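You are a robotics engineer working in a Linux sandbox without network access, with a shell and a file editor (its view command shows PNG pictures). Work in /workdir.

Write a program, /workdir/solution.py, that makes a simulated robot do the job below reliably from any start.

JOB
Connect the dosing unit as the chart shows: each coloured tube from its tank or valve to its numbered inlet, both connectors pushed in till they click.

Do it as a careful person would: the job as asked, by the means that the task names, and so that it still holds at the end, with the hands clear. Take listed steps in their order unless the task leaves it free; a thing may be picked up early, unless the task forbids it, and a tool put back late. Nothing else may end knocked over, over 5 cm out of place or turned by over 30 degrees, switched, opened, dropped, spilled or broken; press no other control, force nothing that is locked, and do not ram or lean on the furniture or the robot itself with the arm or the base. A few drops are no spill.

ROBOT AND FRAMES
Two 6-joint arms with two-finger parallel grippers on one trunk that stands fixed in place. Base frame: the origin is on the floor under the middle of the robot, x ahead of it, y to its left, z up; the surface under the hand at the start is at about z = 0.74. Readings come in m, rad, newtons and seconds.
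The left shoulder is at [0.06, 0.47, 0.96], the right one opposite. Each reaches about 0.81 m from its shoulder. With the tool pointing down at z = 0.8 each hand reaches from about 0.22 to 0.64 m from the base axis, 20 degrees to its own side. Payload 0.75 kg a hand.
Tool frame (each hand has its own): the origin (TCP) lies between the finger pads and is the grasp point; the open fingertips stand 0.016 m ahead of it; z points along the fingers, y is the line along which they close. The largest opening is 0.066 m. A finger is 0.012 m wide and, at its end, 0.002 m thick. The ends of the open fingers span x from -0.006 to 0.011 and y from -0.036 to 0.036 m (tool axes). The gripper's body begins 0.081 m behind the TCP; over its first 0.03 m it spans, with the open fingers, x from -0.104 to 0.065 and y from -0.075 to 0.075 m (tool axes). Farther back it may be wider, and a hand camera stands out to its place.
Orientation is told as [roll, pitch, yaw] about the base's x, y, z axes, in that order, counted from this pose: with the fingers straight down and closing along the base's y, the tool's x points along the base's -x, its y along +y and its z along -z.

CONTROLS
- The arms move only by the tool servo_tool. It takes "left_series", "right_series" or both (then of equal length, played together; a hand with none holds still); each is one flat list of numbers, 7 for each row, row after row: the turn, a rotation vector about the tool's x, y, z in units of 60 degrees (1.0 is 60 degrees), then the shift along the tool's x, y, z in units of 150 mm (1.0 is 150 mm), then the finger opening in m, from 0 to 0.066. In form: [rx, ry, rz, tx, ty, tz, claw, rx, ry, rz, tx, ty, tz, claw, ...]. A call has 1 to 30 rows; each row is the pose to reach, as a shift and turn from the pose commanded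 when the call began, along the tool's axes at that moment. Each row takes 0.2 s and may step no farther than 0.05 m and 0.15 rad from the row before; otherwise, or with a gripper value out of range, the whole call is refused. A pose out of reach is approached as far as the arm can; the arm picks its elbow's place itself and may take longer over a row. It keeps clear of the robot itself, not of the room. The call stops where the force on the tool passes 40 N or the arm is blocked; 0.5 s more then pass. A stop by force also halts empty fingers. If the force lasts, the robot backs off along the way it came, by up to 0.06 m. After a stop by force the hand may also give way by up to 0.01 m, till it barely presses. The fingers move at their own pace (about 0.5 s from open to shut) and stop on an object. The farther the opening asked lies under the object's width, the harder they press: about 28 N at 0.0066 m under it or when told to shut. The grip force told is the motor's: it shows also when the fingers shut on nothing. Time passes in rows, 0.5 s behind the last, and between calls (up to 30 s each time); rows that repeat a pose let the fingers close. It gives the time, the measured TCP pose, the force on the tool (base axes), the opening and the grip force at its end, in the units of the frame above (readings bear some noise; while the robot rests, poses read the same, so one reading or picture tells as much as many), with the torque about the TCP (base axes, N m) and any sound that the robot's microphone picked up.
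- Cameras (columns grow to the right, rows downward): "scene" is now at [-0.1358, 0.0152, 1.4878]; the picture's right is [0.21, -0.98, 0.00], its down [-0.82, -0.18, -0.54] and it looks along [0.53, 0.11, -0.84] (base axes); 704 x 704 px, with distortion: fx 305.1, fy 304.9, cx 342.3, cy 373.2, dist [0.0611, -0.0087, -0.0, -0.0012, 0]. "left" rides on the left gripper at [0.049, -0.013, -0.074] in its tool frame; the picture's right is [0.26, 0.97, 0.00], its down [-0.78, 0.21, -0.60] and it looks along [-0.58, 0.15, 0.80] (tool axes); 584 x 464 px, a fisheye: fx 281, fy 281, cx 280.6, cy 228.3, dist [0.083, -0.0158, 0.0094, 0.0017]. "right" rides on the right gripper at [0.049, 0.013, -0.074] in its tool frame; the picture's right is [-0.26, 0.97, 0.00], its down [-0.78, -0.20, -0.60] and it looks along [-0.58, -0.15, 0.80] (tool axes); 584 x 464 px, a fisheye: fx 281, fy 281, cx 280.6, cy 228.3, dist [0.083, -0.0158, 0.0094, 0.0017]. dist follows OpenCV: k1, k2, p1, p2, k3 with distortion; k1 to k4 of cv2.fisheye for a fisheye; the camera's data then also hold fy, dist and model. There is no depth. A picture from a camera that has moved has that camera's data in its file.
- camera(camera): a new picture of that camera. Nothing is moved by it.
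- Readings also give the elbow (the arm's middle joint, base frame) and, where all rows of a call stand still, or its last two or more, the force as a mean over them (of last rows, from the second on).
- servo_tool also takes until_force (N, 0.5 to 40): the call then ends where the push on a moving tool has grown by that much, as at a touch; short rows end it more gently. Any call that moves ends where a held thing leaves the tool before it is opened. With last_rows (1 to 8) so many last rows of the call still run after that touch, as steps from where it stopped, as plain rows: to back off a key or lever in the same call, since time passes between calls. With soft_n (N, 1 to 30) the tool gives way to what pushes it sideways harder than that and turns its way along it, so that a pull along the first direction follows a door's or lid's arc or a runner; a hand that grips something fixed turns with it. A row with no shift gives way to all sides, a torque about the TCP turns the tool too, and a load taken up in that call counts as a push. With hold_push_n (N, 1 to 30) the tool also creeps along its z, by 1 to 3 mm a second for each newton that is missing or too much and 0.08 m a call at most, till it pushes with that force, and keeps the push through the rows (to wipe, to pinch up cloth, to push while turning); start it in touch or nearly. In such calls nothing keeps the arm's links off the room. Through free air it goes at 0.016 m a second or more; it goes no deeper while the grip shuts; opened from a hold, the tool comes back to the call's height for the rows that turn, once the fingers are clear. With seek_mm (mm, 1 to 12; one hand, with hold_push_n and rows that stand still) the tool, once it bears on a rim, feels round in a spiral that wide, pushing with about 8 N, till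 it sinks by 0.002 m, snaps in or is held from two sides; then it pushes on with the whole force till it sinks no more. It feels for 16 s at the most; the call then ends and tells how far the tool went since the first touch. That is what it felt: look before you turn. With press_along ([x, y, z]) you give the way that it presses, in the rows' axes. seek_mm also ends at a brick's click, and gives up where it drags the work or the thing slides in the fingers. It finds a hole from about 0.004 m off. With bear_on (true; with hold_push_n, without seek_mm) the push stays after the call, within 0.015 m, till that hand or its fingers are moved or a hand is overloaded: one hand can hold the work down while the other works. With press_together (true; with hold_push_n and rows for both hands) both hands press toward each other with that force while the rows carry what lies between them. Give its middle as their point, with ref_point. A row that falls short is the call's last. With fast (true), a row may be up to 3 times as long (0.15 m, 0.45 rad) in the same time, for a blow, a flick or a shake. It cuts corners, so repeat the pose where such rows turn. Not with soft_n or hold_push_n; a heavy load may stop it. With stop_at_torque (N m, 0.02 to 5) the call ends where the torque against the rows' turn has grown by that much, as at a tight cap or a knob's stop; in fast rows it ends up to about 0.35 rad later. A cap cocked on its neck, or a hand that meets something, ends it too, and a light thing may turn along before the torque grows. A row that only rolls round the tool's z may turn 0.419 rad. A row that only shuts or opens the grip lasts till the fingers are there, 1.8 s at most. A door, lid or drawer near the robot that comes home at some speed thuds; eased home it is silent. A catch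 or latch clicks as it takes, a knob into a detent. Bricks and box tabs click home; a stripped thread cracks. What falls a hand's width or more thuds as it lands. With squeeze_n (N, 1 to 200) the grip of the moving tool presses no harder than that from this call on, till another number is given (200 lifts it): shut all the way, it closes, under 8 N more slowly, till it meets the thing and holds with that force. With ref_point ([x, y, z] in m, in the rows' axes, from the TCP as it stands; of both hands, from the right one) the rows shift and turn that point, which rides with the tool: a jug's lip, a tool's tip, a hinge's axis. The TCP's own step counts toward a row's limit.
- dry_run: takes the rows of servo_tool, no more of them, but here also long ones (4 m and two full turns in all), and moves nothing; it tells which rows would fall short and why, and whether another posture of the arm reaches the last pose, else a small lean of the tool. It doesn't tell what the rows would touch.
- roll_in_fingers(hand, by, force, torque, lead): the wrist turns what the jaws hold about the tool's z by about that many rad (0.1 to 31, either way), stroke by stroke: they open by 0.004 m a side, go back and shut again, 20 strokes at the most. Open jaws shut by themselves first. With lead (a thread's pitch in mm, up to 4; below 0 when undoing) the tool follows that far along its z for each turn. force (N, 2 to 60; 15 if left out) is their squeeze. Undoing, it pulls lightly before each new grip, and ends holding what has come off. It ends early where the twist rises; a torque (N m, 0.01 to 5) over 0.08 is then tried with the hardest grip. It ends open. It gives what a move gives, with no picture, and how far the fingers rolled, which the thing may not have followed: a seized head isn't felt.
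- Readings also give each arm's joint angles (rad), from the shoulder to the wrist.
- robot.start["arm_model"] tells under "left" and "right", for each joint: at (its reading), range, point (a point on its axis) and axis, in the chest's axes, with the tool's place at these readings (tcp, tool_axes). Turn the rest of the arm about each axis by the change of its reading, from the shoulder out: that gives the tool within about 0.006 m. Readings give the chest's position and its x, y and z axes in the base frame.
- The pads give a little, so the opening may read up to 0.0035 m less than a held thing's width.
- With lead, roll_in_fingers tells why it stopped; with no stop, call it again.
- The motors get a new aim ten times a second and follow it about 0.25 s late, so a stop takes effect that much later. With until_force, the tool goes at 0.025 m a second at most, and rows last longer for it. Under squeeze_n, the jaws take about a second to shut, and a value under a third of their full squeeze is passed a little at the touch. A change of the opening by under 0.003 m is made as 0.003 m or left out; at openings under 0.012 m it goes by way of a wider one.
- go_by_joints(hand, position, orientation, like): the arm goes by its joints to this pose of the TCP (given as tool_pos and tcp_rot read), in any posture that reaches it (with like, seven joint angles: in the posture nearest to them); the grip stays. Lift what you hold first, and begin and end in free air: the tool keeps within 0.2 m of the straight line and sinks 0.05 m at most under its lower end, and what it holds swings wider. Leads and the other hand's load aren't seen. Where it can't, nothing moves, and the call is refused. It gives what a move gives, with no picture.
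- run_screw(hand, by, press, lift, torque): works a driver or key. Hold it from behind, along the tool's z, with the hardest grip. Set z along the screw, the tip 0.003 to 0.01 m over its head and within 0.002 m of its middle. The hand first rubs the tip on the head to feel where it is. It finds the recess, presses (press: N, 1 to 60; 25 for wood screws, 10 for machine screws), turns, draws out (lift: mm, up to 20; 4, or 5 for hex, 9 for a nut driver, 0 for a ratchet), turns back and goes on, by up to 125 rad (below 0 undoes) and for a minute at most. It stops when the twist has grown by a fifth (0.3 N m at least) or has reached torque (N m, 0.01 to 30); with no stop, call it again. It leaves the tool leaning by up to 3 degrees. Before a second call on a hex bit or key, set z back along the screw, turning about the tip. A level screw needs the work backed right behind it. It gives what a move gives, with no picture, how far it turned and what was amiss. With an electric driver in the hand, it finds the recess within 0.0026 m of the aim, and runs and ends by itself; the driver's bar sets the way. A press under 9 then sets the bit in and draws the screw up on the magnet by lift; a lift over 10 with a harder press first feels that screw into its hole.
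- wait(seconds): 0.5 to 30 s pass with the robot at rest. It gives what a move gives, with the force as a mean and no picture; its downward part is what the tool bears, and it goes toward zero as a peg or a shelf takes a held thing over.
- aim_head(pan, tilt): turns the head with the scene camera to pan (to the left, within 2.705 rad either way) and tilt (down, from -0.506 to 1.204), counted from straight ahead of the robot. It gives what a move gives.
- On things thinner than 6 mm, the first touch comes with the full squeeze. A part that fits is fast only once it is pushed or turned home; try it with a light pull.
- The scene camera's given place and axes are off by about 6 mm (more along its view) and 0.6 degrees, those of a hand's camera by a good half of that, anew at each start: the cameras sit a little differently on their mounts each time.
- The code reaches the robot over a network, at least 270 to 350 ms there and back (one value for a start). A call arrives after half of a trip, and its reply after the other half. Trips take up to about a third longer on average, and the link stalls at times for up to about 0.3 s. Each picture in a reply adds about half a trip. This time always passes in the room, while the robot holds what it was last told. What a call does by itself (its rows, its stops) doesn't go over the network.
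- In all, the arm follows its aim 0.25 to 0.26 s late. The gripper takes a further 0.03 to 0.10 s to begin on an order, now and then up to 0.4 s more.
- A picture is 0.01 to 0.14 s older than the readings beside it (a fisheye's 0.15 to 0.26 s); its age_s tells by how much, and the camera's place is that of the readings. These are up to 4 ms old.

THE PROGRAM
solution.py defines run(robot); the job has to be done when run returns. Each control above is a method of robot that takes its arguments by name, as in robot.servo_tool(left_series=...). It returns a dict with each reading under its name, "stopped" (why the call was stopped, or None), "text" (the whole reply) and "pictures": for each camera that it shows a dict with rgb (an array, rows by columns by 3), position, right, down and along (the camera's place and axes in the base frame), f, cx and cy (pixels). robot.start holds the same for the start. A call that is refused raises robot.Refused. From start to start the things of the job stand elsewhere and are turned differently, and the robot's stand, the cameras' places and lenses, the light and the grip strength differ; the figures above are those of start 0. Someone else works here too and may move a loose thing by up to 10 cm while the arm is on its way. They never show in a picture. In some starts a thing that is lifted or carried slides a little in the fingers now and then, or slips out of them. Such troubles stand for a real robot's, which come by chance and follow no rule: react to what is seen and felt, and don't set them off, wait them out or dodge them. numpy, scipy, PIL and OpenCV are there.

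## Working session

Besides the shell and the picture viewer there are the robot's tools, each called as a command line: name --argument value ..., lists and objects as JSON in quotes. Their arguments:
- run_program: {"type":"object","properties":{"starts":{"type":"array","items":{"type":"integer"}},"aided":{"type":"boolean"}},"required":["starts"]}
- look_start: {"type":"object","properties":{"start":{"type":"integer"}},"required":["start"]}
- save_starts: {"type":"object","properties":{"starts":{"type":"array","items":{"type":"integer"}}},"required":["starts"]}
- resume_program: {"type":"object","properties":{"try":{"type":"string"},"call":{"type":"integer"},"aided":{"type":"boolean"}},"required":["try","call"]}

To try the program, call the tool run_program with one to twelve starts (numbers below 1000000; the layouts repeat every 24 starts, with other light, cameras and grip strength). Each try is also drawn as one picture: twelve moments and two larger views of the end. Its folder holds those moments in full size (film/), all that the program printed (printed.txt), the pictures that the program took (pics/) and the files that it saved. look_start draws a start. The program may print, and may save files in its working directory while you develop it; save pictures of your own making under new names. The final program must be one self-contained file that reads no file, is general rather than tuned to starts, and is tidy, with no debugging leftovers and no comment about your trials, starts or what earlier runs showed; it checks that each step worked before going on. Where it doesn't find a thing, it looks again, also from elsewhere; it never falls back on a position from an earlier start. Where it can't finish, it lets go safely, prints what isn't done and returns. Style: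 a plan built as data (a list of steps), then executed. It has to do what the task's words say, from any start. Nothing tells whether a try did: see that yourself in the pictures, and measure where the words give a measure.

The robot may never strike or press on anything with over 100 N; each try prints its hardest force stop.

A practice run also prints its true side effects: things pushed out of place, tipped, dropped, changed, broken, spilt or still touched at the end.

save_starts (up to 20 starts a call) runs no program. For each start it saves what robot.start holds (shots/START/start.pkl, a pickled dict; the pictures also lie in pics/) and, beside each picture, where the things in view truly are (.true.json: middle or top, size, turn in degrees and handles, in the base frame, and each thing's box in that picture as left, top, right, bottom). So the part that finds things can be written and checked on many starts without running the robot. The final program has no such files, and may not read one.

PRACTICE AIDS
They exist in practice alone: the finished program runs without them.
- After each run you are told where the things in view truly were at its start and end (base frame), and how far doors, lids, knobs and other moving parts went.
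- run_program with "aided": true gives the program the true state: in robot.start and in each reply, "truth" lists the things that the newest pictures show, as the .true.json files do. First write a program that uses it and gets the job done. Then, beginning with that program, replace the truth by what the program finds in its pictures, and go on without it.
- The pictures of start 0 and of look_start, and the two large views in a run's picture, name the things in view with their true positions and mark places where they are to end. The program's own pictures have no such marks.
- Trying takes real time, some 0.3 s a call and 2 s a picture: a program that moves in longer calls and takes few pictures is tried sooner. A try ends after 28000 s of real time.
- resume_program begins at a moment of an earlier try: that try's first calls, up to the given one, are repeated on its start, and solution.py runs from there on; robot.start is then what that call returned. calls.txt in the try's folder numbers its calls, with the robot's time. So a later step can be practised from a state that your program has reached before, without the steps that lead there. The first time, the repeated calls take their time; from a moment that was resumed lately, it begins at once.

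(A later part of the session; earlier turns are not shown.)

```bash
cd /workdir && cp -r src src_025 && cat src/p1_parts.py src/p2_vision.py
```

```text
"""Connects the dosing unit: every tube from its tank or valve to its inlet, pushed in till it clicks.

Places are given in the unit's frame, in metres: the origin is the mouth of inlet 3, x points into
the ports, y to the left and z up. The frame is found in the pictures at every start.
"""
import contextlib
import itertools
from collections import Counter
from dataclasses import dataclass, replace
from functools import cached_property

import cv2
import numpy as np
from scipy import ndimage
from scipy.spatial import KDTree
from scipy.spatial.transform import Rotation

# ---------------------------------------------------------------- the job and its parts

X, Y, Z = np.eye(3)
MM = 0.001

CHART = {
    "blue": ("WATER", "inlet 1"),
    "yellow": ("DISH SOAP", "inlet 2"),
    "pink": ("HAND SOAP", "inlet 3"),
    "green": ("FLOOR CLEANER", "inlet 4"),
    "purple": ("GLASS CLEANER", "inlet 5"),
}
TUBE_OF = {port: colour for colour, ports in CHART.items() for port in ports}
PARTNER = {port: other for ports in CHART.values() for port, other in (ports, ports[::-1])}
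PORTS = {name: Y * y * MM for name, y in {
    "WATER": 329.6, "HAND SOAP": 249.8, "GLASS CLEANER": 163.0,
    "inlet 1": 84.0, "inlet 2": 42.0, "inlet 3": 0.0, "inlet 4": -42.0, "inlet 5": -84.0,
    "DISH SOAP": -165.0, "FLOOR CLEANER": -252.2}.items()}

TABLE_IN_BASE = 0.74
TABLE = -46 * MM
UNIT_TOP = 50 * MM

# The connector's outline from its collar to its white spigot: place along the axis, radius.
PROFILE = np.array([(-27.9, 4.05), (-22.2, 5.05), (-15.45, 8.8), (13.1, 8.7),
                    (13.11, 4.1), (28.7, 4.1), (29.4, 3.5)]) * MM
TAIL, SHOULDER, TIP = PROFILE[[0, 3, -1], 0]
BARREL_RADIUS, TUBE_RADIUS = 8.4 * MM, 2.5 * MM
HOME_DEPTH = TIP - SHOULDER
LYING = TABLE + BARREL_RADIUS

# Lowest and highest hue (degrees) and the saturation from which a pixel counts in full.
COLOURS = {"blue": (190, 242, 0.35), "purple": (254, 298, 0.28), "pink": (304, 354, 0.17),
           "yellow": (43, 75, 0.48), "green": (90, 170, 0.3)}


@dataclass
class Mark:
    """A dark spot on the unit: its centroid, its upward direction and the spread of its ink."""
    point: np.ndarray
    up: np.ndarray
    spread: tuple
    port: str = None


MARKS = [Mark(point, Z, (2.05, 2.05) if name == "WATER" else (2.47, 2.47), name)
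         for name, point in PORTS.items()]
for digit_y, front, top in [(83.1, (1.9, 6.4), (2.1, 7.9)), (41.7, (3.1, 6.9), (3.8, 8.6)),
                            (-0.4, (3.1, 6.5), (3.85, 8.2)), (-42.5, (3.05, 6.0), (3.8, 7.4)),
                            (-83.8, (3.15, 6.6), (4.0, 8.1))]:
    MARKS.append(Mark(np.array([0.0, digit_y, -27.7]) * MM, Z, front))
    MARKS.append(Mark(np.array([19.8, digit_y, 26.0]) * MM, X, top))
MARK_POINTS = np.array([mark.point for mark in MARKS])

# The hand, in the tool's frame. A finger's edges are counted outward from its pad.
FINGERS_DOWN = np.diag([-1.0, 1.0, -1.0])
FINGER_EDGES = np.array([[(-22.6, 5.6, -40), (-2.2, 0, 16)], [(-2.2, 0, 16), (7.5, 0, 16)],
                         [(7.5, 2.1, 16), (14.8, 17.8, -20)]]) * MM
FINGER_SLOT = np.array([[(-12.7, 5.85, -40), (1.6, 1.9, 0)]]) * MM      # the edge of the dark slot in it
HAND_BODY = np.array(list(itertools.product((-104, -30, 65), (-75, 0, 75), (-81,)))) * MM
PAD = np.array([2.0, 0.0, 10.5]) * MM      # the point between the pads that goes on a connector's axis
BARREL, COLLAR, TUBE = -5 * MM, -28 * MM, -48 * MM      # where along that axis it can be gripped
GRIP_WIDTHS = {BARREL: (13 * MM, 18.5 * MM), COLLAR: (2.5 * MM, 14 * MM), TUBE: (1.2 * MM, 8 * MM)}
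WIDE, NARROW, SHUT = 0.066, 0.027, 0.0


class Setback(Exception):
    """A step did not work out."""


# ---------------------------------------------------------------- geometry

def unit(v):
    return v / (np.linalg.norm(v, axis=-1, keepdims=True) + 1e-12)


def turn(vector):
    return Rotation.from_rotvec(vector).as_matrix()


def rotvec(matrix):
    return Rotation.from_matrix(matrix).as_rotvec()


def ramp(value, zero, one):
    return np.clip((value - zero) / (one - zero), 0, 1)


@dataclass
class Pose:
    pos: np.ndarray
    rot: np.ndarray

    def __matmul__(self, other):
        return Pose(self.outward(other.pos), self.rot @ other.rot)

    def inverse(self):
        return Pose(-self.pos @ self.rot, self.rot.T)

    def outward(self, points):
        return points @ self.rot.T + self.pos

    def inward(self, points):
        return (points - self.pos) @ self.rot

    def shifted(self, shift):
        return Pose(self.pos + shift, self.rot)

    def nudged(self, step):
        """Shifted and turned by six numbers in its own axes."""
        return self @ Pose(step[:3], turn(step[3:6]))

    def towards(self, other, share):
        swing = turn(rotvec(other.rot @ self.rot.T) * share)
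        return Pose(self.pos + (other.pos - self.pos) * share, swing @ self.rot)

    def apart(self, other):
        return np.linalg.norm(other.pos - self.pos), np.linalg.norm(rotvec(other.rot @ self.rot.T))


def pointing(centre, axis):
    """The pose of a connector: x along its axis, y level."""
    side = unit(np.cross(Z, axis))
    return Pose(np.array(centre, float), np.array([axis, side, np.cross(axis, side)]).T)


def seated(port, depth=HOME_DEPTH):
    """The pose of a connector whose tip is this deep in the port."""
    return pointing(PORTS[port] + X * (depth - TIP), X)


def attitude(heading, pitch, lean=0.0):
    """Tool axes: fingers pitched forward, leaned about the heading, then headed (degrees)."""
    heading, pitch, lean = np.radians([heading, pitch, lean])
    return turn(Z * heading) @ turn(X * lean) @ turn(-Y * pitch) @ FINGERS_DOWN


def gripping(connector, pitch, lean, at=BARREL):
    """The pose of a hand that takes this connector with its fingertips just clear of the table."""
    rot = attitude(0, pitch, lean)
    hand = connector @ Pose(X * at - rot @ PAD, rot)
    tips = (FINGER_EDGES[1] + Y * NARROW / 2) * np.array([[(1, 1, 1)], [(1, -1, 1)]])
    return withdrawn(hand, max(0.0, TABLE + 0.5 * MM - hand.outward(tips)[..., 2].min()))


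def withdrawn(hand, distance):
    return hand.shifted(-distance * hand.rot[:, 2])


def leaned(pose, lean):
    return pose @ Pose(np.zeros(3), turn(X * np.radians(lean)))


def in_fingers(centre, axis):
    """The pose, in the tool's frame, of a connector that the pads have centred between them."""
    axis = unit(axis * (1, 0, 1))
    return Pose(centre * (1, 0, 1), np.array([axis, Y, np.cross(axis, Y)]).T)


def finger_depths(points, opening):
    """How deep points of the tool's frame lie within a finger, and within the gap between the two."""
    (front_top, front), _, (rear, rear_top) = FINGER_EDGES
    up = front[2] - points[..., 2]
    front_slope = (front_top - front) / (front[2] - front_top[2])
    rear_slope = (rear_top - rear) / (rear[2] - rear_top[2])
    within = np.minimum(up, np.minimum(points[..., 0] - front[0] - front_slope[0] * up,
                                       rear[0] + rear_slope[0] * up - points[..., 0]))
    out = np.abs(points[..., 1]) - opening / 2
    return (np.minimum(within, np.minimum(out, rear[1] + rear_slope[1] * up - out)),
            np.minimum(within, -out))


def estimate(misses, mean, covariance, start=None, rounds=4):
    """The likeliest state and its covariance, from a prior and from misses told in sigmas."""
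    state, prior = (mean if start is None else start).copy(), np.linalg.inv(covariance)
    for _ in range(rounds):
        miss = misses(state)
        slope = np.array([misses(state + step) - miss for step in np.eye(len(state)) * 1e-6]).T * 1e6
        weight = 1 / (1 + (miss / max(2.0, 2 * np.median(np.abs(miss)))) ** 2)
        information = slope.T @ (weight[:, None] * slope) + prior
        state = state - np.linalg.solve(information, slope.T @ (weight * miss) + prior @ (state - mean))
    return state, np.linalg.inv(information)


# ---------------------------------------------------------------- pictures

def sample(image, pixels):
    flat = pixels.reshape(-1, 2).astype(np.float32)
    grid = np.resize(flat, (len(flat) // 512 + 1, 512, 2))
    values = cv2.remap(image, grid, None, cv2.INTER_LINEAR, borderMode=cv2.BORDER_REPLICATE)
    return values.reshape(grid.size // 2, -1)[:len(flat)].reshape(pixels.shape[:-1] + image.shape[2:])


def white_of(rgb):
    """The colour in which this camera shows white things."""
    pixels = rgb.reshape(-1, 3)
    top = pixels.max(1)
    pale = (top >= np.median(top)) & (pixels.min(1) > 0.7 * top)
    unclipped = pale & (top < 250)
    chosen = unclipped if unclipped.sum() > 2000 else pale
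    return np.median(pixels[chosen], axis=0) if chosen.any() else np.full(3, 200, np.float32)


class View:
    """A picture with its lens and its pose."""

    def __init__(self, picture, white=None):
        self.rgb = np.asarray(picture["rgb"], np.float32)
        self.white = white_of(self.rgb) if white is None else white
        axes = np.array([picture["right"], picture["down"], picture["along"]], float).T
        self.told = Pose(np.array(picture["position"], float), Rotation.from_matrix(axes).as_matrix())
        self.pose = self.told
        self.focal = np.array([picture["f"], picture.get("fy", picture["f"])])
        self.middle = np.array([picture["cx"], picture["cy"]])
        self.lens = picture["dist"]
        self.fisheye = picture.get("model") == "fisheye"

    def through_lens(self, points):
        k, flat = self.lens, points[..., :2]
        if self.fisheye:
            radius = np.linalg.norm(flat, axis=-1, keepdims=True) + 1e-12
            angle = np.arctan2(radius, points[..., 2:])
            flat = flat / radius * angle * np.polyval([k[3], k[2], k[1], k[0], 1], angle ** 2)
        else:
            flat = flat / np.maximum(points[..., 2:], 1e-3)
            square = np.minimum((flat ** 2).sum(-1, keepdims=True), 4.0)
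            skew = np.array([k[3], k[2]])
            flat = flat * (np.polyval([k[4], k[1], k[0], 1], square) + 2 * (flat @ skew)[..., None]) + skew * square
        return flat * self.focal + self.middle

    def project(self, points):
        return self.through_lens(self.pose.inward(points))

    def shows(self, pixels, border=2):
        inside = (pixels >= border) & (pixels <= np.array(self.rgb.shape[1::-1]) - 1 - border)
        return inside.all(-1)

    def shade_at(self, colour, points):
        pixels = self.project(points)
        return sample(self.shades[colour], pixels) * self.shows(pixels)

    def blank(self, colour, points):
        """Leaves the thing that these points span out of a colour's shade."""
        corners = cv2.convexHull(self.project(points).round().astype(np.int32))
        cv2.fillConvexPoly(self.shades[colour], corners, 0)
        cv2.polylines(self.shades[colour], [corners], True, 0, 3)

    @cached_property
    def shades(self):
        """For every tube colour, and for white, how surely each pixel has it."""
        balanced = cv2.GaussianBlur(self.rgb, (0, 0), 0.6) / self.white
        hue, saturation, value = cv2.split(cv2.cvtColor(balanced.astype(np.float32), cv2.COLOR_RGB2HSV))
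        shades = {colour: ramp(hue, low - 3, low + 3) * ramp(hue, high + 3, high - 3)
                  * ramp(saturation, 0.6 * full, full) * ramp(value, 0.12, 0.22)
                  for colour, (low, high, full) in COLOURS.items()}
        shades["any"] = sum(shades.values())
        shades["white"] = ramp(saturation, 0.33, 0.17) * ramp(value, 0.35, 0.55) * (1 - shades["any"])
        return shades

    @cached_property
    def ground(self):
        """The picture without its thin things."""
        return cv2.medianBlur(self.rgb.astype(np.uint8), 9).astype(np.float32)

    @cached_property
    def tints(self):
        return self.off_colour(cv2.GaussianBlur(self.rgb, (0, 0), 0.6), self.ground)

    @cached_property
    def table(self):
        pixels = self.project(table_grid(10 * MM))
        return np.median(sample(self.rgb, pixels[self.shows(pixels)]), axis=0)

    @cached_property
    def table_tints(self):
        return self.off_colour(self.rgb, self.table)

    def off_colour(self, colours, ground):
        """The part of these colours that no lighter or darker ground explains."""
        colours, ground = colours / self.white, unit(ground / self.white)
        return colours - ground * (colours * ground).sum(-1, keepdims=True)

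    def edges(self, pixels, normals, reach, fitness):
        """Where the best edge crosses each normal, to a fraction of a pixel, and whether there is one."""
        steps = np.arange(-reach - 2, reach + 2.01, 0.5)
        line = pixels[:, None] + normals[:, None] * steps[:, None]
        colours = sample(self.rgb, line)
        sharpness = np.linalg.norm(ndimage.gaussian_filter1d(colours, 1.5, axis=1, order=1), axis=-1)
        strength = (sharpness[:, 4:-4] * fitness(line[:, :-8], line[:, 8:])
                    / (1 + 0.5 * (steps[4:-4] / reach) ** 2))
        best = strength.argmax(1) + 4
        window = colours[np.arange(len(pixels))[:, None], best[:, None] + np.arange(-4, 5)]
        contrast = window[:, 0] - window[:, -1]
        inner = ((window - window[:, -1:]) * contrast[:, None]).sum((1, 2)) / ((contrast ** 2).sum(1) + 1e-6)
        found = pixels + normals * (steps[best] - 2.25 + 0.5 * inner)[:, None]
        return found, (strength.max(1) > 2.5) & (np.linalg.norm(contrast, axis=1) > 25) & self.shows(found, 4)


# ---------------------------------------------------------------- the unit's marks

def find_mark(view, mark, margin):
    """The pixel of a mark's centroid if it shows whole within the margin (mm), else None."""
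    if abs(np.cross(Y, mark.up) @ unit(mark.point - view.pose.pos)) < 0.3:
        return None
    spread = np.array(mark.spread)
    centre, *beside = view.project(mark.point + np.array([0 * Y, Y, mark.up]) * MM)
    grain = 1 / np.linalg.norm(beside - centre, axis=1)
    half = 1.9 * spread + margin + 1.5 * grain
    grid = np.stack(np.meshgrid(*[np.arange(-h, h, 0.5) for h in half]), -1)
    plane = np.array([Y, mark.up]) * MM
    pixels = view.project(mark.point + grid @ plane)
    if not view.shows(pixels).all():
        return None
    patch = sample(view.rgb, pixels)
    grey = patch.max(-1)
    near = (np.abs(grid) < margin + spread).all(-1)
    paper, ink = np.percentile(grey[near], 85), grey[near].min()
    if ink > 0.72 * paper or paper < 30:
        return None
    blobs, _ = ndimage.label(grey < 0.6 * paper + 0.4 * ink)
    sizes = np.bincount(blobs.ravel())
    sizes[np.r_[0, blobs[0], blobs[-1], blobs[:, 0], blobs[:, -1]]] = 0
    if sizes.max() < 25 * spread.prod():
        return None
    blob = ndimage.binary_dilation(blobs == sizes.argmax(), iterations=3)
    ring = patch[ndimage.binary_dilation(blob, iterations=2) & ~blob]
    paper = np.median(ring, axis=0)
    if np.percentile(np.abs(ring - paper).max(1), 92) > 0.3 * paper.max() or paper.max() <= ink:
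        return None
    weight = ramp(grey, paper.max(), 0.2 * paper.max() + 0.8 * ink)[blob]
    centroid = np.average(grid[blob], axis=0, weights=weight)
    seen = np.sqrt(np.average((grid[blob] - centroid) ** 2, axis=0, weights=weight))
    if (seen < 0.88 * spread).any() or (seen > np.hypot(1.12 * spread, 1.1 * grain)).any():
        return None
    return view.project(mark.point + centroid @ plane)


def find_marks(view, margin, marks=MARKS):
    found = [(mark, find_mark(view, mark, margin)) for mark in marks]
    return [(mark, pixel) for mark, pixel in found if pixel is not None]


def mark_misses(view, camera, found):
    """How far marks lie from where a camera at this pose should see them, in sigmas."""
    local = camera.inward(np.array([mark.point for mark, _ in found]))
    slack = np.array([0.2 if mark.port else 0.4 for mark, _ in found]) * MM
    sigma = np.hypot(0.15, slack * view.focal[0] / np.linalg.norm(local, axis=1))
    return ((view.through_lens(local) - [pixel for _, pixel in found]) / sigma[:, None]).ravel()


def marks_beside(eye, connector):
    """The marks that this connector leaves in full view."""
    along = np.linspace(TAIL, TIP, 20)
    spine = connector.outward(X * along[:, None]) - eye
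    clearance = np.linalg.norm(np.cross(unit(MARK_POINTS - eye)[:, None], spine), axis=-1) - np.interp(along, *PROFILE.T)
    return [mark for mark, gap in zip(MARKS, clearance.min(1)) if gap > 1.8 * max(mark.spread) * MM]


def recognise_unit(view, places, turns, spread):
    """Tries camera poses in the unit's frame. Sets the one at which most marks fit, and gives them."""
    scale = view.focal[0] / np.linalg.norm(places.mean(0)) * MM
    grey = cv2.GaussianBlur(view.rgb.max(-1), (0, 0), 0.7)
    width = int(9 * scale) * 2 + 3
    paper = cv2.morphologyEx(grey, cv2.MORPH_CLOSE, np.ones((width, width), np.uint8))
    dark = cv2.GaussianBlur(ramp((paper - grey) / (paper + 30), 0.12, 0.35), (0, 0), 2.5 * scale)
    dark -= cv2.GaussianBlur(dark, (0, 0), 7 * scale)
    scores = sample(dark, view.through_lens((MARK_POINTS - places[:, None]) @ turns)).sum(1)
    anchors = view.through_lens((MARK_POINTS[[3, 7]] - places[:, None]) @ turns)
    best = ([], view.pose)
    for _ in range(6):
        top = scores.argmax()
        scores[np.abs(anchors - anchors[top]).max((1, 2)) < 8 * scale] = -np.inf
        guess = view.pose = Pose(places[top], turns[top])
        for margin in (9, 6, 4):
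            found = find_marks(view, margin)
            if len(found) < 4:
                break
            step, _ = estimate(lambda s: mark_misses(view, guess.nudged(s), found),
                               np.zeros(6), np.diag(np.repeat(spread, 3) ** 2))
            view.pose = guess.nudged(step)
        else:
            fits = np.abs(mark_misses(view, view.pose, found)).reshape(-1, 2).max(1) < 4
            best = max(best, (list(itertools.compress(found, fits)), view.pose), key=lambda b: len(b[0]))
    found, view.pose = best
    sure = len(found) >= 7 and any(mark.port and not mark.port.startswith("inlet") for mark, _ in found)
    return found if sure else []


def locate_unit(view):
    """Searches the table for the unit. Gives the base's pose in the unit's frame, or None."""
    x, y, yaw = np.meshgrid(np.arange(0.42, 0.62, 0.004), np.arange(-0.22, 0.22, 0.004), np.radians(np.arange(-9, 9.1, 1.5)))
    origins = np.stack([x.ravel(), y.ravel(), np.full(x.size, TABLE_IN_BASE - TABLE)], 1)
    back = turn(-Z * yaw.reshape(-1, 1))
    places = np.einsum("nij,nj->ni", back, view.told.pos - origins)
    return view.pose @ view.told.inverse() if recognise_unit(view, places, back @ view.told.rot, (0.008, 0.012)) else None


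# ---------------------------------------------------------------- connectors and tubes

# How a connector may rest: raised off the table (mm) and tipped forward (degrees).
RESTS = [(0, 0), (10, 25), (10, -20), (15, 0), (25, 45), (30, 20), (30, -20), (45, 0)]


def table_grid(step):
    x, y = np.meshgrid(np.arange(-0.33, -0.012, step), np.arange(-0.42, 0.48, step), indexing="ij")
    return np.stack([x, y, np.full_like(x, LYING)], -1)


def likeness(view, colour, centres, axes):
    """How well a connector at each of these poses explains the picture; about 1 for a real one."""
    across = unit(np.cross(axes, centres - view.pose.pos))
    lowest = (view.rgb / view.white).min(-1)

    def seen(image, along, aside):
        along, aside = (steps[..., None] * MM for steps in np.meshgrid(along, aside))
        return sample(image, view.project(centres[:, None, None] + axes[:, None, None] * along + across[:, None, None] * aside))

    def mean(image, along, aside):
        return seen(image, along, aside).mean((1, 2))

    def fill(along, aside):
        """How nearly the places on both sides of the axis have the barrel's own tint."""
        unlike = np.linalg.norm(seen(view.table_tints, along, np.unique([-aside, aside])) - tint, axis=-1)
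        return ramp(unlike, np.linalg.norm(tint, axis=-1) + 1e-3, 0).min(1).mean(1)

    barrel = (-11, -5.5, 0, 5.5, 11)
    core = (barrel, (-2.5, 2.5))
    tint = np.median(seen(view.table_tints, *core), axis=(1, 2), keepdims=True)
    paler = mean(lowest, (22, 26), 0) / np.maximum(mean(lowest, *core), (view.table / view.white).min())
    return (0.15 * mean(view.shades[colour], *core) + 0.5 * fill(barrel, 5.5) - 0.15 * fill((-13, -2, 9), 13)
            + 0.2 * fill((-26, -38, -48), 0) - 0.12 * fill((-36, -44), 6) - 0.23 * fill((25, 33), 0)
            + 0.2 * mean(view.shades["white"], (22, 26), (-1.5, 1.5)) + 0.23 * ramp(paler, 1.1, 1.6))


def spot_connectors(view, colour, least):
    """Scores and rough poses of the connectors of one colour that lie on the table, the clearest first."""
    grid = table_grid(2.5 * MM)
    shade = view.shade_at(colour, grid)
    thick = ndimage.uniform_filter(shade, 4) > 0.5
    if not thick.any():
        return []
    wide = ndimage.minimum_filter(shade, (1, 5))
    tape = ndimage.maximum_filter(ndimage.uniform_filter(wide, (80, 1), mode="constant") > 0.6, (101, 13))
    headings = np.radians(np.arange(0, 360, 12))
    centres = np.repeat(grid[thick], len(headings), axis=0)
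    axes = np.tile(turn(Z * headings[:, None])[..., 0], (thick.sum(), 1))
    scores = 0.06 * np.minimum(axes[:, 0], 0) - 0.4 * np.repeat(tape[thick], len(headings))
    along = sum(view.shade_at(colour, centres + axes * step * MM) for step in (-13, -6, 9)) > 1.2
    scores[along] += likeness(view, colour, centres[along], axes[along])
    spotted = []
    while scores.max() > least and len(spotted) < 4:
        top = scores.argmax()
        alike = ((np.linalg.norm(centres - centres[top], axis=1) < 8 * MM) & (axes @ axes[top] > 0.85))
        weight = np.maximum(scores[alike] - scores[top] + 0.08, 0)
        pose = pointing(np.average(centres[alike], axis=0, weights=weight), unit(weight @ axes[alike]))
        spotted.append((scores[top], pose))
        scores[(np.abs(pose.inward(centres)) < np.array([28, 12, 12]) * MM).all(1)] = 0
    return spotted


def hull_of(connector):
    """Points on the top and the sides of a connector."""
    along = np.linspace(TAIL, TIP, 20)[:, None]
    return connector.outward(X * along + np.array([-Y, Z, Y])[:, None] * np.interp(along, *PROFILE.T)).reshape(-1, 3)


def spine_of(connector):
    return connector.outward(X * np.linspace(-14, 10, 7)[:, None] * MM)


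def sag(length):
    """The height of a plugged tube at this length behind its connector."""
    share = ramp(length, 0, 0.15)
    return (TABLE + TUBE_RADIUS) * share ** 2 * (3 - 2 * share)


def leg_of(port, bend=0.0, twist=0.0):
    """The part of a plugged tube that hangs in the air; it curves sideways by the bend and the twist."""
    length = np.arange(0.0, 0.15, 0.003)
    share = length / 0.15
    heading = share * (bend + twist * share)
    behind = np.cumsum(np.cos(heading)) * 0.003 + SHOULDER - TAIL
    return PORTS[port] + np.stack([-behind, np.cumsum(np.sin(heading)) * 0.003, sag(length)], 1)


def trace_leg(view, port):
    legs = np.array([leg_of(port, bend, twist) for bend in np.arange(-2, 2.01, 0.1) for twist in np.arange(-1, 1.01, 0.25)])
    barrel = sample(view.rgb, view.project(spine_of(seated(port)))).mean(0)
    pixels = view.project(legs)
    tint = unit(view.off_colour(barrel, sample(view.ground, pixels)))
    return legs[(sample(view.tints, pixels) * tint).sum(-1).clip(-0.02, 0.1).sum(1).argmax()]


def lying_tubes(view, hanging):
    """Points of the table on which something thin and coloured shows that is not one of the hanging points."""
    grid = table_grid(2 * MM) + Z * (TUBE_RADIUS - BARREL_RADIUS)
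    tint = np.linalg.norm(sample(view.tints, view.project(grid)), axis=-1)
    pieces, _ = ndimage.label(tint > 0.055)
    lying = grid[(pieces > 0) & (np.bincount(pieces.ravel())[pieces] > 20) & (tint > 0.75 * ndimage.maximum_filter(tint, 5))]
    return lying[KDTree(view.project(hanging)).query(view.project(lying))[0] > 2.5]


def outline(eye):
    """A connector's silhouette from an eye in its own frame: points, normals, and which are spigot."""
    reach = np.linalg.norm(eye[1:])
    away = np.array([0, -eye[1], -eye[2]]) / reach
    aside = np.cross(X, away)
    rows = []
    for (s0, r0), (s1, r1) in zip(PROFILE, PROFILE[1:]):
        slope = (r1 - r0) / (s1 - s0)
        for s in np.arange(s0 + 0.8 * MM, s1, 1.5 * MM):
            radius = r0 + slope * (s - s0)
            cosine = (slope * (s - eye[0]) - radius) / reach
            if abs(cosine) < 1:
                rows += [(s, radius, sign * np.arccos(cosine), slope, 0) for sign in (-1, 1)]
    for s, radius in PROFILE:
        rows += [(s, radius, angle, 0, 1) for angle in np.arange(0, 2 * np.pi, 1.1 * MM / radius)]
    s, radius, angle, slope, rim = np.array(rows).T[..., None]
    radial = np.cos(angle) * away + np.sin(angle) * aside
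    points = s * X + radius * radial
    rays = unit(points - eye)
    normals = unit(np.cross(np.where(rim, np.cross(X, radial), X + slope * radial), rays))
    normals *= np.sign((normals * radial).sum(1, keepdims=True))
    spigot = s[:, 0] > SHOULDER
    probes = (points + normals * 0.05 * MM)[:, None] + rays[:, None] * np.arange(-50, 50, 0.5)[:, None] * MM
    solid = np.interp(probes[..., 0], *PROFILE.T, left=0, right=0) > np.linalg.norm(probes[..., 1:], axis=-1)
    solid &= spigot[:, None] | (probes[..., 0] < SHOULDER)
    tube = (probes[..., 0] < TAIL) & (np.linalg.norm(probes[..., 1:], axis=-1) < TUBE_RADIUS + MM)
    free = ~(solid | tube).any(1)
    return points[free], normals[free], spigot[free]


def fit_connector(view, colour, guess, spread, hand, opening):
    """Fits a connector's silhouette to the picture. Gives its pose and the share of it that fits.

    The spread tells how far off the guess may be: along its x, y, z, then about its y and z.
    """
    def posed(state):
        return guess.nudged(np.r_[state[:3], 0, state[3:5]])

    state, covariance = np.zeros(6), np.diag(np.r_[spread, 0.1] ** 2)
    for reach in (12, 7, 4, 3, 2):
        pose = posed(state)
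        points, normals, spigot = outline(pose.inward(view.pose.pos))
        placed = pose.outward(points)
        sight = view.pose.pos + (placed - view.pose.pos)[:, None] * np.linspace(0.3, 1, 60)[:, None]
        pixels = view.project(placed)
        clear = view.shows(pixels, 4) & (finger_depths(hand.inward(sight), opening)[0] < -0.7 * MM).all(1)
        points, pixels, spigot = points[clear], pixels[clear], spigot[clear]
        across = unit(view.project(pose.outward(points + normals[clear] * 0.1 * MM)) - pixels)
        if len(points) < 20:
            return pose, 0.0

        def fitness(inner, outer):
            inner, outer = (np.where(spigot[:, None], sample(view.shades["white"], side),
                                     sample(view.shades[colour], side)) for side in (inner, outer))
            return inner * (1 - 0.85 * outer)

        edges, seen = view.edges(pixels, across, reach, fitness)
        if seen.sum() < 15:
            return pose, 0.0

        def misses(s):
            off = ((view.project(posed(s).outward(points)) - edges) * across).sum(1) + s[5]
            return off[seen] / 0.5

        state, _ = estimate(misses, np.zeros(6), covariance, state, rounds=2)
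    fits = np.abs(misses(state)) < 2
    return posed(state), (fits & ~spigot[seen]).sum() / max((~spigot).sum(), 40)


def locate_connector(view, colour, guesses, hand, opening):
    """Like fit_connector, from rough guesses, for a connector that may rest tilted on other tubes."""
    best = (None, 0.0)
    spread = (4 * MM, 4 * MM, 4 * MM, 0.15, 0.15)
    for (rise, tilt), guess in itertools.product(RESTS, guesses):
        raised = guess.shifted(unit(view.pose.pos - guess.pos) * rise * MM) @ Pose(np.zeros(3), turn(Y * np.radians(tilt)))
        pose, quality = fit_connector(view, colour, raised, spread, hand, opening)
        if quality > best[1] and pose.outward(X * np.array([[TAIL], [TIP]]))[:, 2].min() > TABLE - 2 * MM:
            best = (pointing(pose.pos, pose.rot[:, 0]), quality)
        if best[1] > 0.85:
            break
    return best


def finger_outline(opening, edges=FINGER_EDGES):
    """Points on the fingers' edges, and points a little farther round each finger."""
    points, ahead = [], []
    for side in (-1, 1):
        for start, end in (edges + Y * opening / 2) * (1, side, 1):
            count = int(np.clip(np.linalg.norm(end - start) / (3 * MM), 4, 14))
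            on_edge = start + (end - start) * np.linspace(0.12, 0.88, count)[:, None]
            points.append(on_edge)
            ahead.append(on_edge + unit(end - start) * side * 0.1 * MM)
    return np.vstack(points), np.vstack(ahead)
```

```bash
cd /workdir && cat src/p3_arm.py
```

```text
# ---------------------------------------------------------------- arms

JOINTS = [0, 1, 3, 4, 5, 6]
STIFFNESS = np.array([58.0, 270.0, 270.0, 70.0, 130.0, 30.0])       # N m / rad
TRAIL = np.array([[2.0, 6.0, 11.0, 1.0, 1.0, 5.0],                  # by how much the joints trail their aim,
                  [-3.0, -16.0, -5.0, -6.0, -7.0, 0.0]]) * 0.001    # going up and going down
LEEWAY = 0.015                                                      # by how much more they may be led,
TOWING = np.array([0.06, 0.015, 0.015, 0.02, 0.015, 0.015])         # and by how much against a tube's pull
WAIST_LEAD = 0.122                                                  # beyond this the arm counts as blocked
PLAY = np.radians([0.08, 0.06, 0.08, 0.15, 0.2, 0.15])              # of the links against the motors

# What is learnt about an arm: joint offsets, their play, the camera's mount, the unit's place.
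OFFSETS, SWAY, MOUNT, PLACE = slice(0, 6), slice(6, 12), slice(12, 18), slice(18, 22)
DOUBT = np.r_[np.radians([1.5, 0.7, 0.8, 2.5, 2.0, 3.0]), PLAY,
              [4.5 * MM] * 3, [np.radians(0.4)] * 3, 12 * MM, 12 * MM, 3 * MM, np.radians(0.8)]


class Kinematics:
    def __init__(self, model, chest, chest_axes):
        self.zero = np.array(model["at"])[JOINTS]
        self.limits = np.array(model["range"])[JOINTS].T
        self.points = np.array(model["point"])[JOINTS] @ chest_axes + chest
        self.axes = unit(np.array(model["axis"])[JOINTS] @ chest_axes)
        self.tool = Pose(np.array(model["tcp"]) @ chest_axes + chest,
                         Rotation.from_matrix((np.array(model["tool_axes"]) @ chest_axes).T).as_matrix())

    def chain(self, q):
        """The tool's pose and the Jacobian at these joint angles."""
        link, axes, points = Pose(np.zeros(3), np.eye(3)), [], []
        for swing, point, axis in zip(turn(self.axes * (q - self.zero)[:, None]), self.points, self.axes):
            axes.append(link.rot @ axis)
            points.append(link.outward(point))
            link = link @ Pose(point - swing @ point, swing)
        tool, axes = link @ self.tool, np.array(axes)
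        return tool, np.vstack([np.cross(axes, tool.pos - np.array(points)).T, axes.T])

    def forward(self, q):
        return self.chain(q)[0]

    def within_limits(self, q):
        return self.forward(np.clip(q, self.limits[0] + 0.005, self.limits[1] - 0.005))

    def inverse(self, goal, q):
        """Joint angles near q for this pose, or None."""
        for _ in range(30):
            tool, jacobian = self.chain(q)
            miss = np.r_[goal.pos - tool.pos, rotvec(goal.rot @ tool.rot.T)]
            if np.abs(miss).max() < 2e-5:
                return q
            step = np.linalg.solve(jacobian.T @ jacobian + 1e-5 * np.eye(6), jacobian.T @ miss)
            q = q + step * min(1.0, 0.35 / np.abs(step).max())
        return None


class Arm:
    """One arm with its camera. It learns from every picture where its hand truly is."""

    def __init__(self, robot, side):
        start = robot.start
        self.robot, self.side, self.sign = robot, side, 1 if side == "left" else -1
        self.model = Kinematics(start["arm_model"][side], np.array(start["chest position"]),
                                np.array(start["chest axes"]))
        self.heard = ""
        self.read(start)
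        self.commanded = self.model.forward(self.q)
        self.opening = WIDE
        self.trail = TRAIL
        self.told_mount = self.commanded.inverse() @ View(start["pictures"][side]).told
        self.state, self.covariance = np.zeros(len(DOUBT)), np.diag(DOUBT ** 2)
        self.last_seen_at = self.q
        self.white = None
        self.base = Pose(np.zeros(3), np.eye(3))
        self.parking = Pose(np.array([0.3, 0.4 * self.sign, 0.97]), attitude(0, 5))
        self.parked_q = self.model.inverse(self.parking, self.q)

    # -- where the hand is

    def read(self, reply):
        rot = Rotation.from_euler("xyz", reply[f"{self.side}_tcp_rot"]).as_matrix() @ FINGERS_DOWN
        q = np.array(reply[f"{self.side}_joint angles"])[JOINTS]
        exact = self.model.inverse(Pose(np.array(reply[f"{self.side}_tool_pos"]), rot), q)
        self.q = q if exact is None else exact
        self.width = reply[f"{self.side}_gripper_width"]
        self.force = np.array(reply[f"{self.side}_wrist_force"])
        self.heard += str(reply.get("heard", ""))

    @property
    def clicked(self):
        return "snap" in self.heard or "click" in self.heard

    def base_at(self, state):
        return Pose(state[PLACE][:3], turn(Z * state[PLACE][3])) @ self.base

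    def hand_at(self, state):
        return self.base_at(state) @ self.model.forward(self.q + state[OFFSETS] + state[SWAY])

    def mount_at(self, state):
        return self.told_mount.nudged(state[MOUNT])

    def camera_at(self, state):
        return self.hand_at(state) @ self.mount_at(state)

    @property
    def hand(self):
        return self.hand_at(self.state)

    def joints_for(self, hand, near=None):
        """The joint readings at which the hand truly has this pose, or None."""
        offset = self.state[OFFSETS] + self.state[SWAY]
        q = self.model.inverse(self.base_at(self.state).inverse() @ hand, (self.q if near is None else near) + offset)
        return None if q is None else q - offset

    def strain(self, hand):
        """What speaks against a pose: joints near their limits, a stretched wrist, things in the way."""
        body, fingers = hand.outward(HAND_BODY), hand.outward(finger_outline(NARROW)[0])
        if ((body[:, 2] < np.where(body[:, 0] > -8 * MM, UNIT_TOP, TABLE + 25 * MM)).any()
                or ((fingers[:, 0] > 0) & (fingers[:, 2] < UNIT_TOP - 15 * MM)).any()):
            return np.inf
        q = self.joints_for(hand, self.parked_q)
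        if q is None:
            return np.inf
        room = np.minimum(q - self.model.limits[0], self.model.limits[1] - q).min()
        if room < 0.05 or q[4] < 0.15:
            return np.inf
        return 2 * ramp(room, 0.25, 0.05) + 2 * ramp(q[4], 0.45, 0.15)

    # -- moving

    def send(self, poses, opening=None):
        """Commands a series of poses as the motors read them."""
        self.opening = self.opening if opening is None else opening
        for first in range(0, len(poses), 30):
            batch = poses[first:first + 30]
            series = [float(number) for row in (self.commanded.inverse() @ pose for pose in batch)
                      for number in (*(rotvec(row.rot) / np.radians(60)), *(row.pos / 0.15), self.opening)]
            try:
                reply = self.robot.servo_tool(**{f"{self.side}_series": series})
            except self.robot.Refused as refusal:
                raise Setback(f"the {self.side} arm refused to move ({refusal})") from None
            self.read(reply)
            self.commanded = batch[-1]
            if reply["stopped"] or self.strays(0.1, 0.35):
                self.commanded = self.model.forward(self.q)
                raise Setback(f"the {self.side} arm " + (reply["stopped"] or "fell short").split(";")[0])

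    def strays(self, distance, angle):
        return np.greater(self.model.forward(self.q).apart(self.commanded), (distance, angle)).any()

    def command(self, goals, stride, opening=None):
        poses, last = [], self.commanded
        for goal in goals:
            distance, angle = last.apart(goal)
            count = int(max(distance / stride, angle / min(0.13, 6 * stride))) + 1
            poses += [last.towards(goal, (i + 1) / count) for i in range(count)]
            last = goal
        self.send(poses, opening)

    def trailing(self, motion):
        """By how much each joint's command has to lead for a motion in these directions."""
        share = ramp(motion, -0.002, 0.002)
        return self.trail[0] * share + self.trail[1] * (1 - share)

    def travel(self, *hands, opening=None, stride=0.035):
        """Takes the hand through these poses."""
        goals, q = [], self.q
        for hand in hands:
            before, q = q, self.joints_for(hand, q)
            if q is None:
                raise Setback(f"the {self.side} arm cannot reach there")
            goals.append(self.model.within_limits(q + self.trailing(q - before)))
        self.command(goals + goals[-1:], stride, opening)

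    def swing(self, q, opening=None):
        """A long move through free air, all joints turning evenly."""
        if q is None:
            raise Setback(f"the {self.side} arm cannot reach there")
        goal = q + self.trailing(q - self.q)
        self.command([self.model.within_limits(step) for step in np.linspace(self.q, goal, 6)[1:]], 0.04, opening)
        self.trail = TRAIL

    def creep(self, hand, leeway=LEEWAY):
        """A short, slow move, from which the joints' trailing is learnt."""
        before = self.q
        self.travel(hand, stride=5 * MM)
        aim = self.model.inverse(self.commanded, self.q)
        if aim is not None:
            signs, moved = np.array([[1], [-1]]), self.q - before
            errors = aim - self.q - self.trail
            errors *= (signs * moved > 0.003) | ((signs * errors > 0) & (np.abs(moved) <= 0.003))
            self.trail = np.clip(self.trail + 0.7 * errors + 0.35 * errors[::-1], TRAIL - leeway, TRAIL + leeway)

    def press(self, hands, point, force):
        """Comes from behind and goes through these poses, pressing at a point with a force."""
        path = [self.joints_for(hand) for hand in (hands[0].shifted(-X * 0.02), *hands)]
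        if any(q is None for q in path):
            raise Setback(f"the {self.side} arm cannot reach there")
        to_base = self.base_at(self.state).rot.T
        wrench = np.r_[to_base @ force, to_base @ np.cross(point - hands[0].pos, force)]
        bend = self.model.chain(path[1] + self.state[OFFSETS])[1].T @ wrench / STIFFNESS
        goals = []
        for before, q in zip(path, path[1:]):
            goal = q + bend + self.trailing(q - before)
            goal[0] = np.clip(goal[0], self.q[0] - WAIST_LEAD, self.q[0] + WAIST_LEAD)
            goals.append(self.model.within_limits(goal))
        self.command(goals, 0.03)

    def grip(self, opening):
        self.send([self.commanded] * 2, opening)

    def relax(self):
        """Stays where it is and stops pressing."""
        self.trail = np.clip(self.trail, TRAIL - LEEWAY, TRAIL + LEEWAY)
        self.command([self.model.forward(self.q + self.trail.mean(0))], 0.03)

    def take_post(self, place, angles):
        """Goes, by the readings alone, to a pose that is given for the left hand."""
        heading, pitch, lean = angles
        pose = Pose(np.array(place) * (1, self.sign, 1), attitude(heading * self.sign, pitch, lean * self.sign))
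        self.swing(self.model.inverse(pose, self.parked_q), WIDE)

    def park(self):
        here = self.model.forward(self.q)
        if here.apart(self.parking)[0] > 0.04:
            if here.pos[2] < TABLE_IN_BASE + 0.11:
                self.command([withdrawn(here, 0.03).shifted(Z * (TABLE_IN_BASE + 0.1 - here.pos[2]))], 0.03)
            self.swing(self.parked_q)
        if self.strays(0.02, 0.06):
            # After an aim out of reach the robot counts from where it got to.
            self.commanded = self.model.forward(self.q)

    # -- looking

    def picture(self):
        view = View(self.robot.camera(camera=self.side)["pictures"][self.side], self.white)
        self.white = view.white
        exact = self.model.inverse(view.told @ self.told_mount.inverse(), self.q)
        self.q = self.q if exact is None else exact
        kept = np.exp(-np.abs(self.q - self.last_seen_at).max() / 0.4 - 0.05)
        fade = np.ones(len(DOUBT))
        fade[SWAY] = kept
        self.state, self.covariance = self.state * fade, self.covariance * np.outer(fade, fade)
        self.covariance[SWAY, SWAY] += np.diag(PLAY ** 2) * (1 - kept ** 2)
        self.last_seen_at = self.q
        view.pose = self.camera_at(self.state)
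        return view

    def learn(self, view, found):
        if found:
            self.state, self.covariance = estimate(lambda s: mark_misses(view, self.camera_at(s), found),
                                                   self.state, self.covariance, rounds=5)
        view.pose, view.found = self.camera_at(self.state), found

    def look(self, marks=MARKS, margin=5):
        view = self.picture()
        self.learn(view, find_marks(view, margin, marks))
        return view

    def recognise(self):
        """Looks for the unit without trusting the arm's readings. Gives the view if it is found."""
        view = self.picture()
        swings = turn(np.radians(list(itertools.product(np.arange(-10, 10.1, 1.0), repeat=3))))
        found = recognise_unit(view, np.tile(view.pose.pos, (len(swings), 1)), swings @ view.pose.rot, (0.015, 0.05))
        self.learn(view, found)
        return view if found else None

    def learn_mount(self, views):
        """Measures where the camera sits from the open fingers, dark in all of the views."""
        view = views[0]
        view.rgb = np.max([other.rgb for other in views], axis=0)
        grey = np.log(view.rgb.max(-1) + 20)
        points, ahead = finger_outline(WIDE, np.r_[FINGER_EDGES, FINGER_SLOT])

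        def seen_from(mount):
            view.pose = mount
            along = unit(view.project(ahead) - view.project(points))
            return view.project(points), np.stack([along[:, 1], -along[:, 0]], 1)

        mount = self.mount_at(self.state)
        normals = seen_from(mount)[1]
        shifts = np.array(list(itertools.product(np.arange(-18, 18.1), repeat=3))) * MM
        pixels = view.project(points - shifts[:, None])
        contrast = (sample(grey, pixels + 2.5 * normals) - sample(grey, pixels - 2.5 * normals)).clip(-0.2, 0.2)
        mount, state = mount.shifted(shifts[contrast.sum(1).argmax()]), None
        for reach in (6, 3, 2):
            pixels, normals = seen_from(mount)
            edges, seen = view.edges(pixels, normals, reach, lambda a, b: sample(grey, b) > sample(grey, a))
            if seen.mean() < 0.5:
                raise Setback(f"the {self.side} camera does not show its fingers")

            def misses(s):
                return ((view.through_lens(self.mount_at(s).inward(points)) - edges) * normals).sum(1)[seen] / 0.8

            state, covariance = estimate(misses, self.state, self.covariance, state)
            mount = self.mount_at(state)
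        self.state, self.covariance = state, covariance
```

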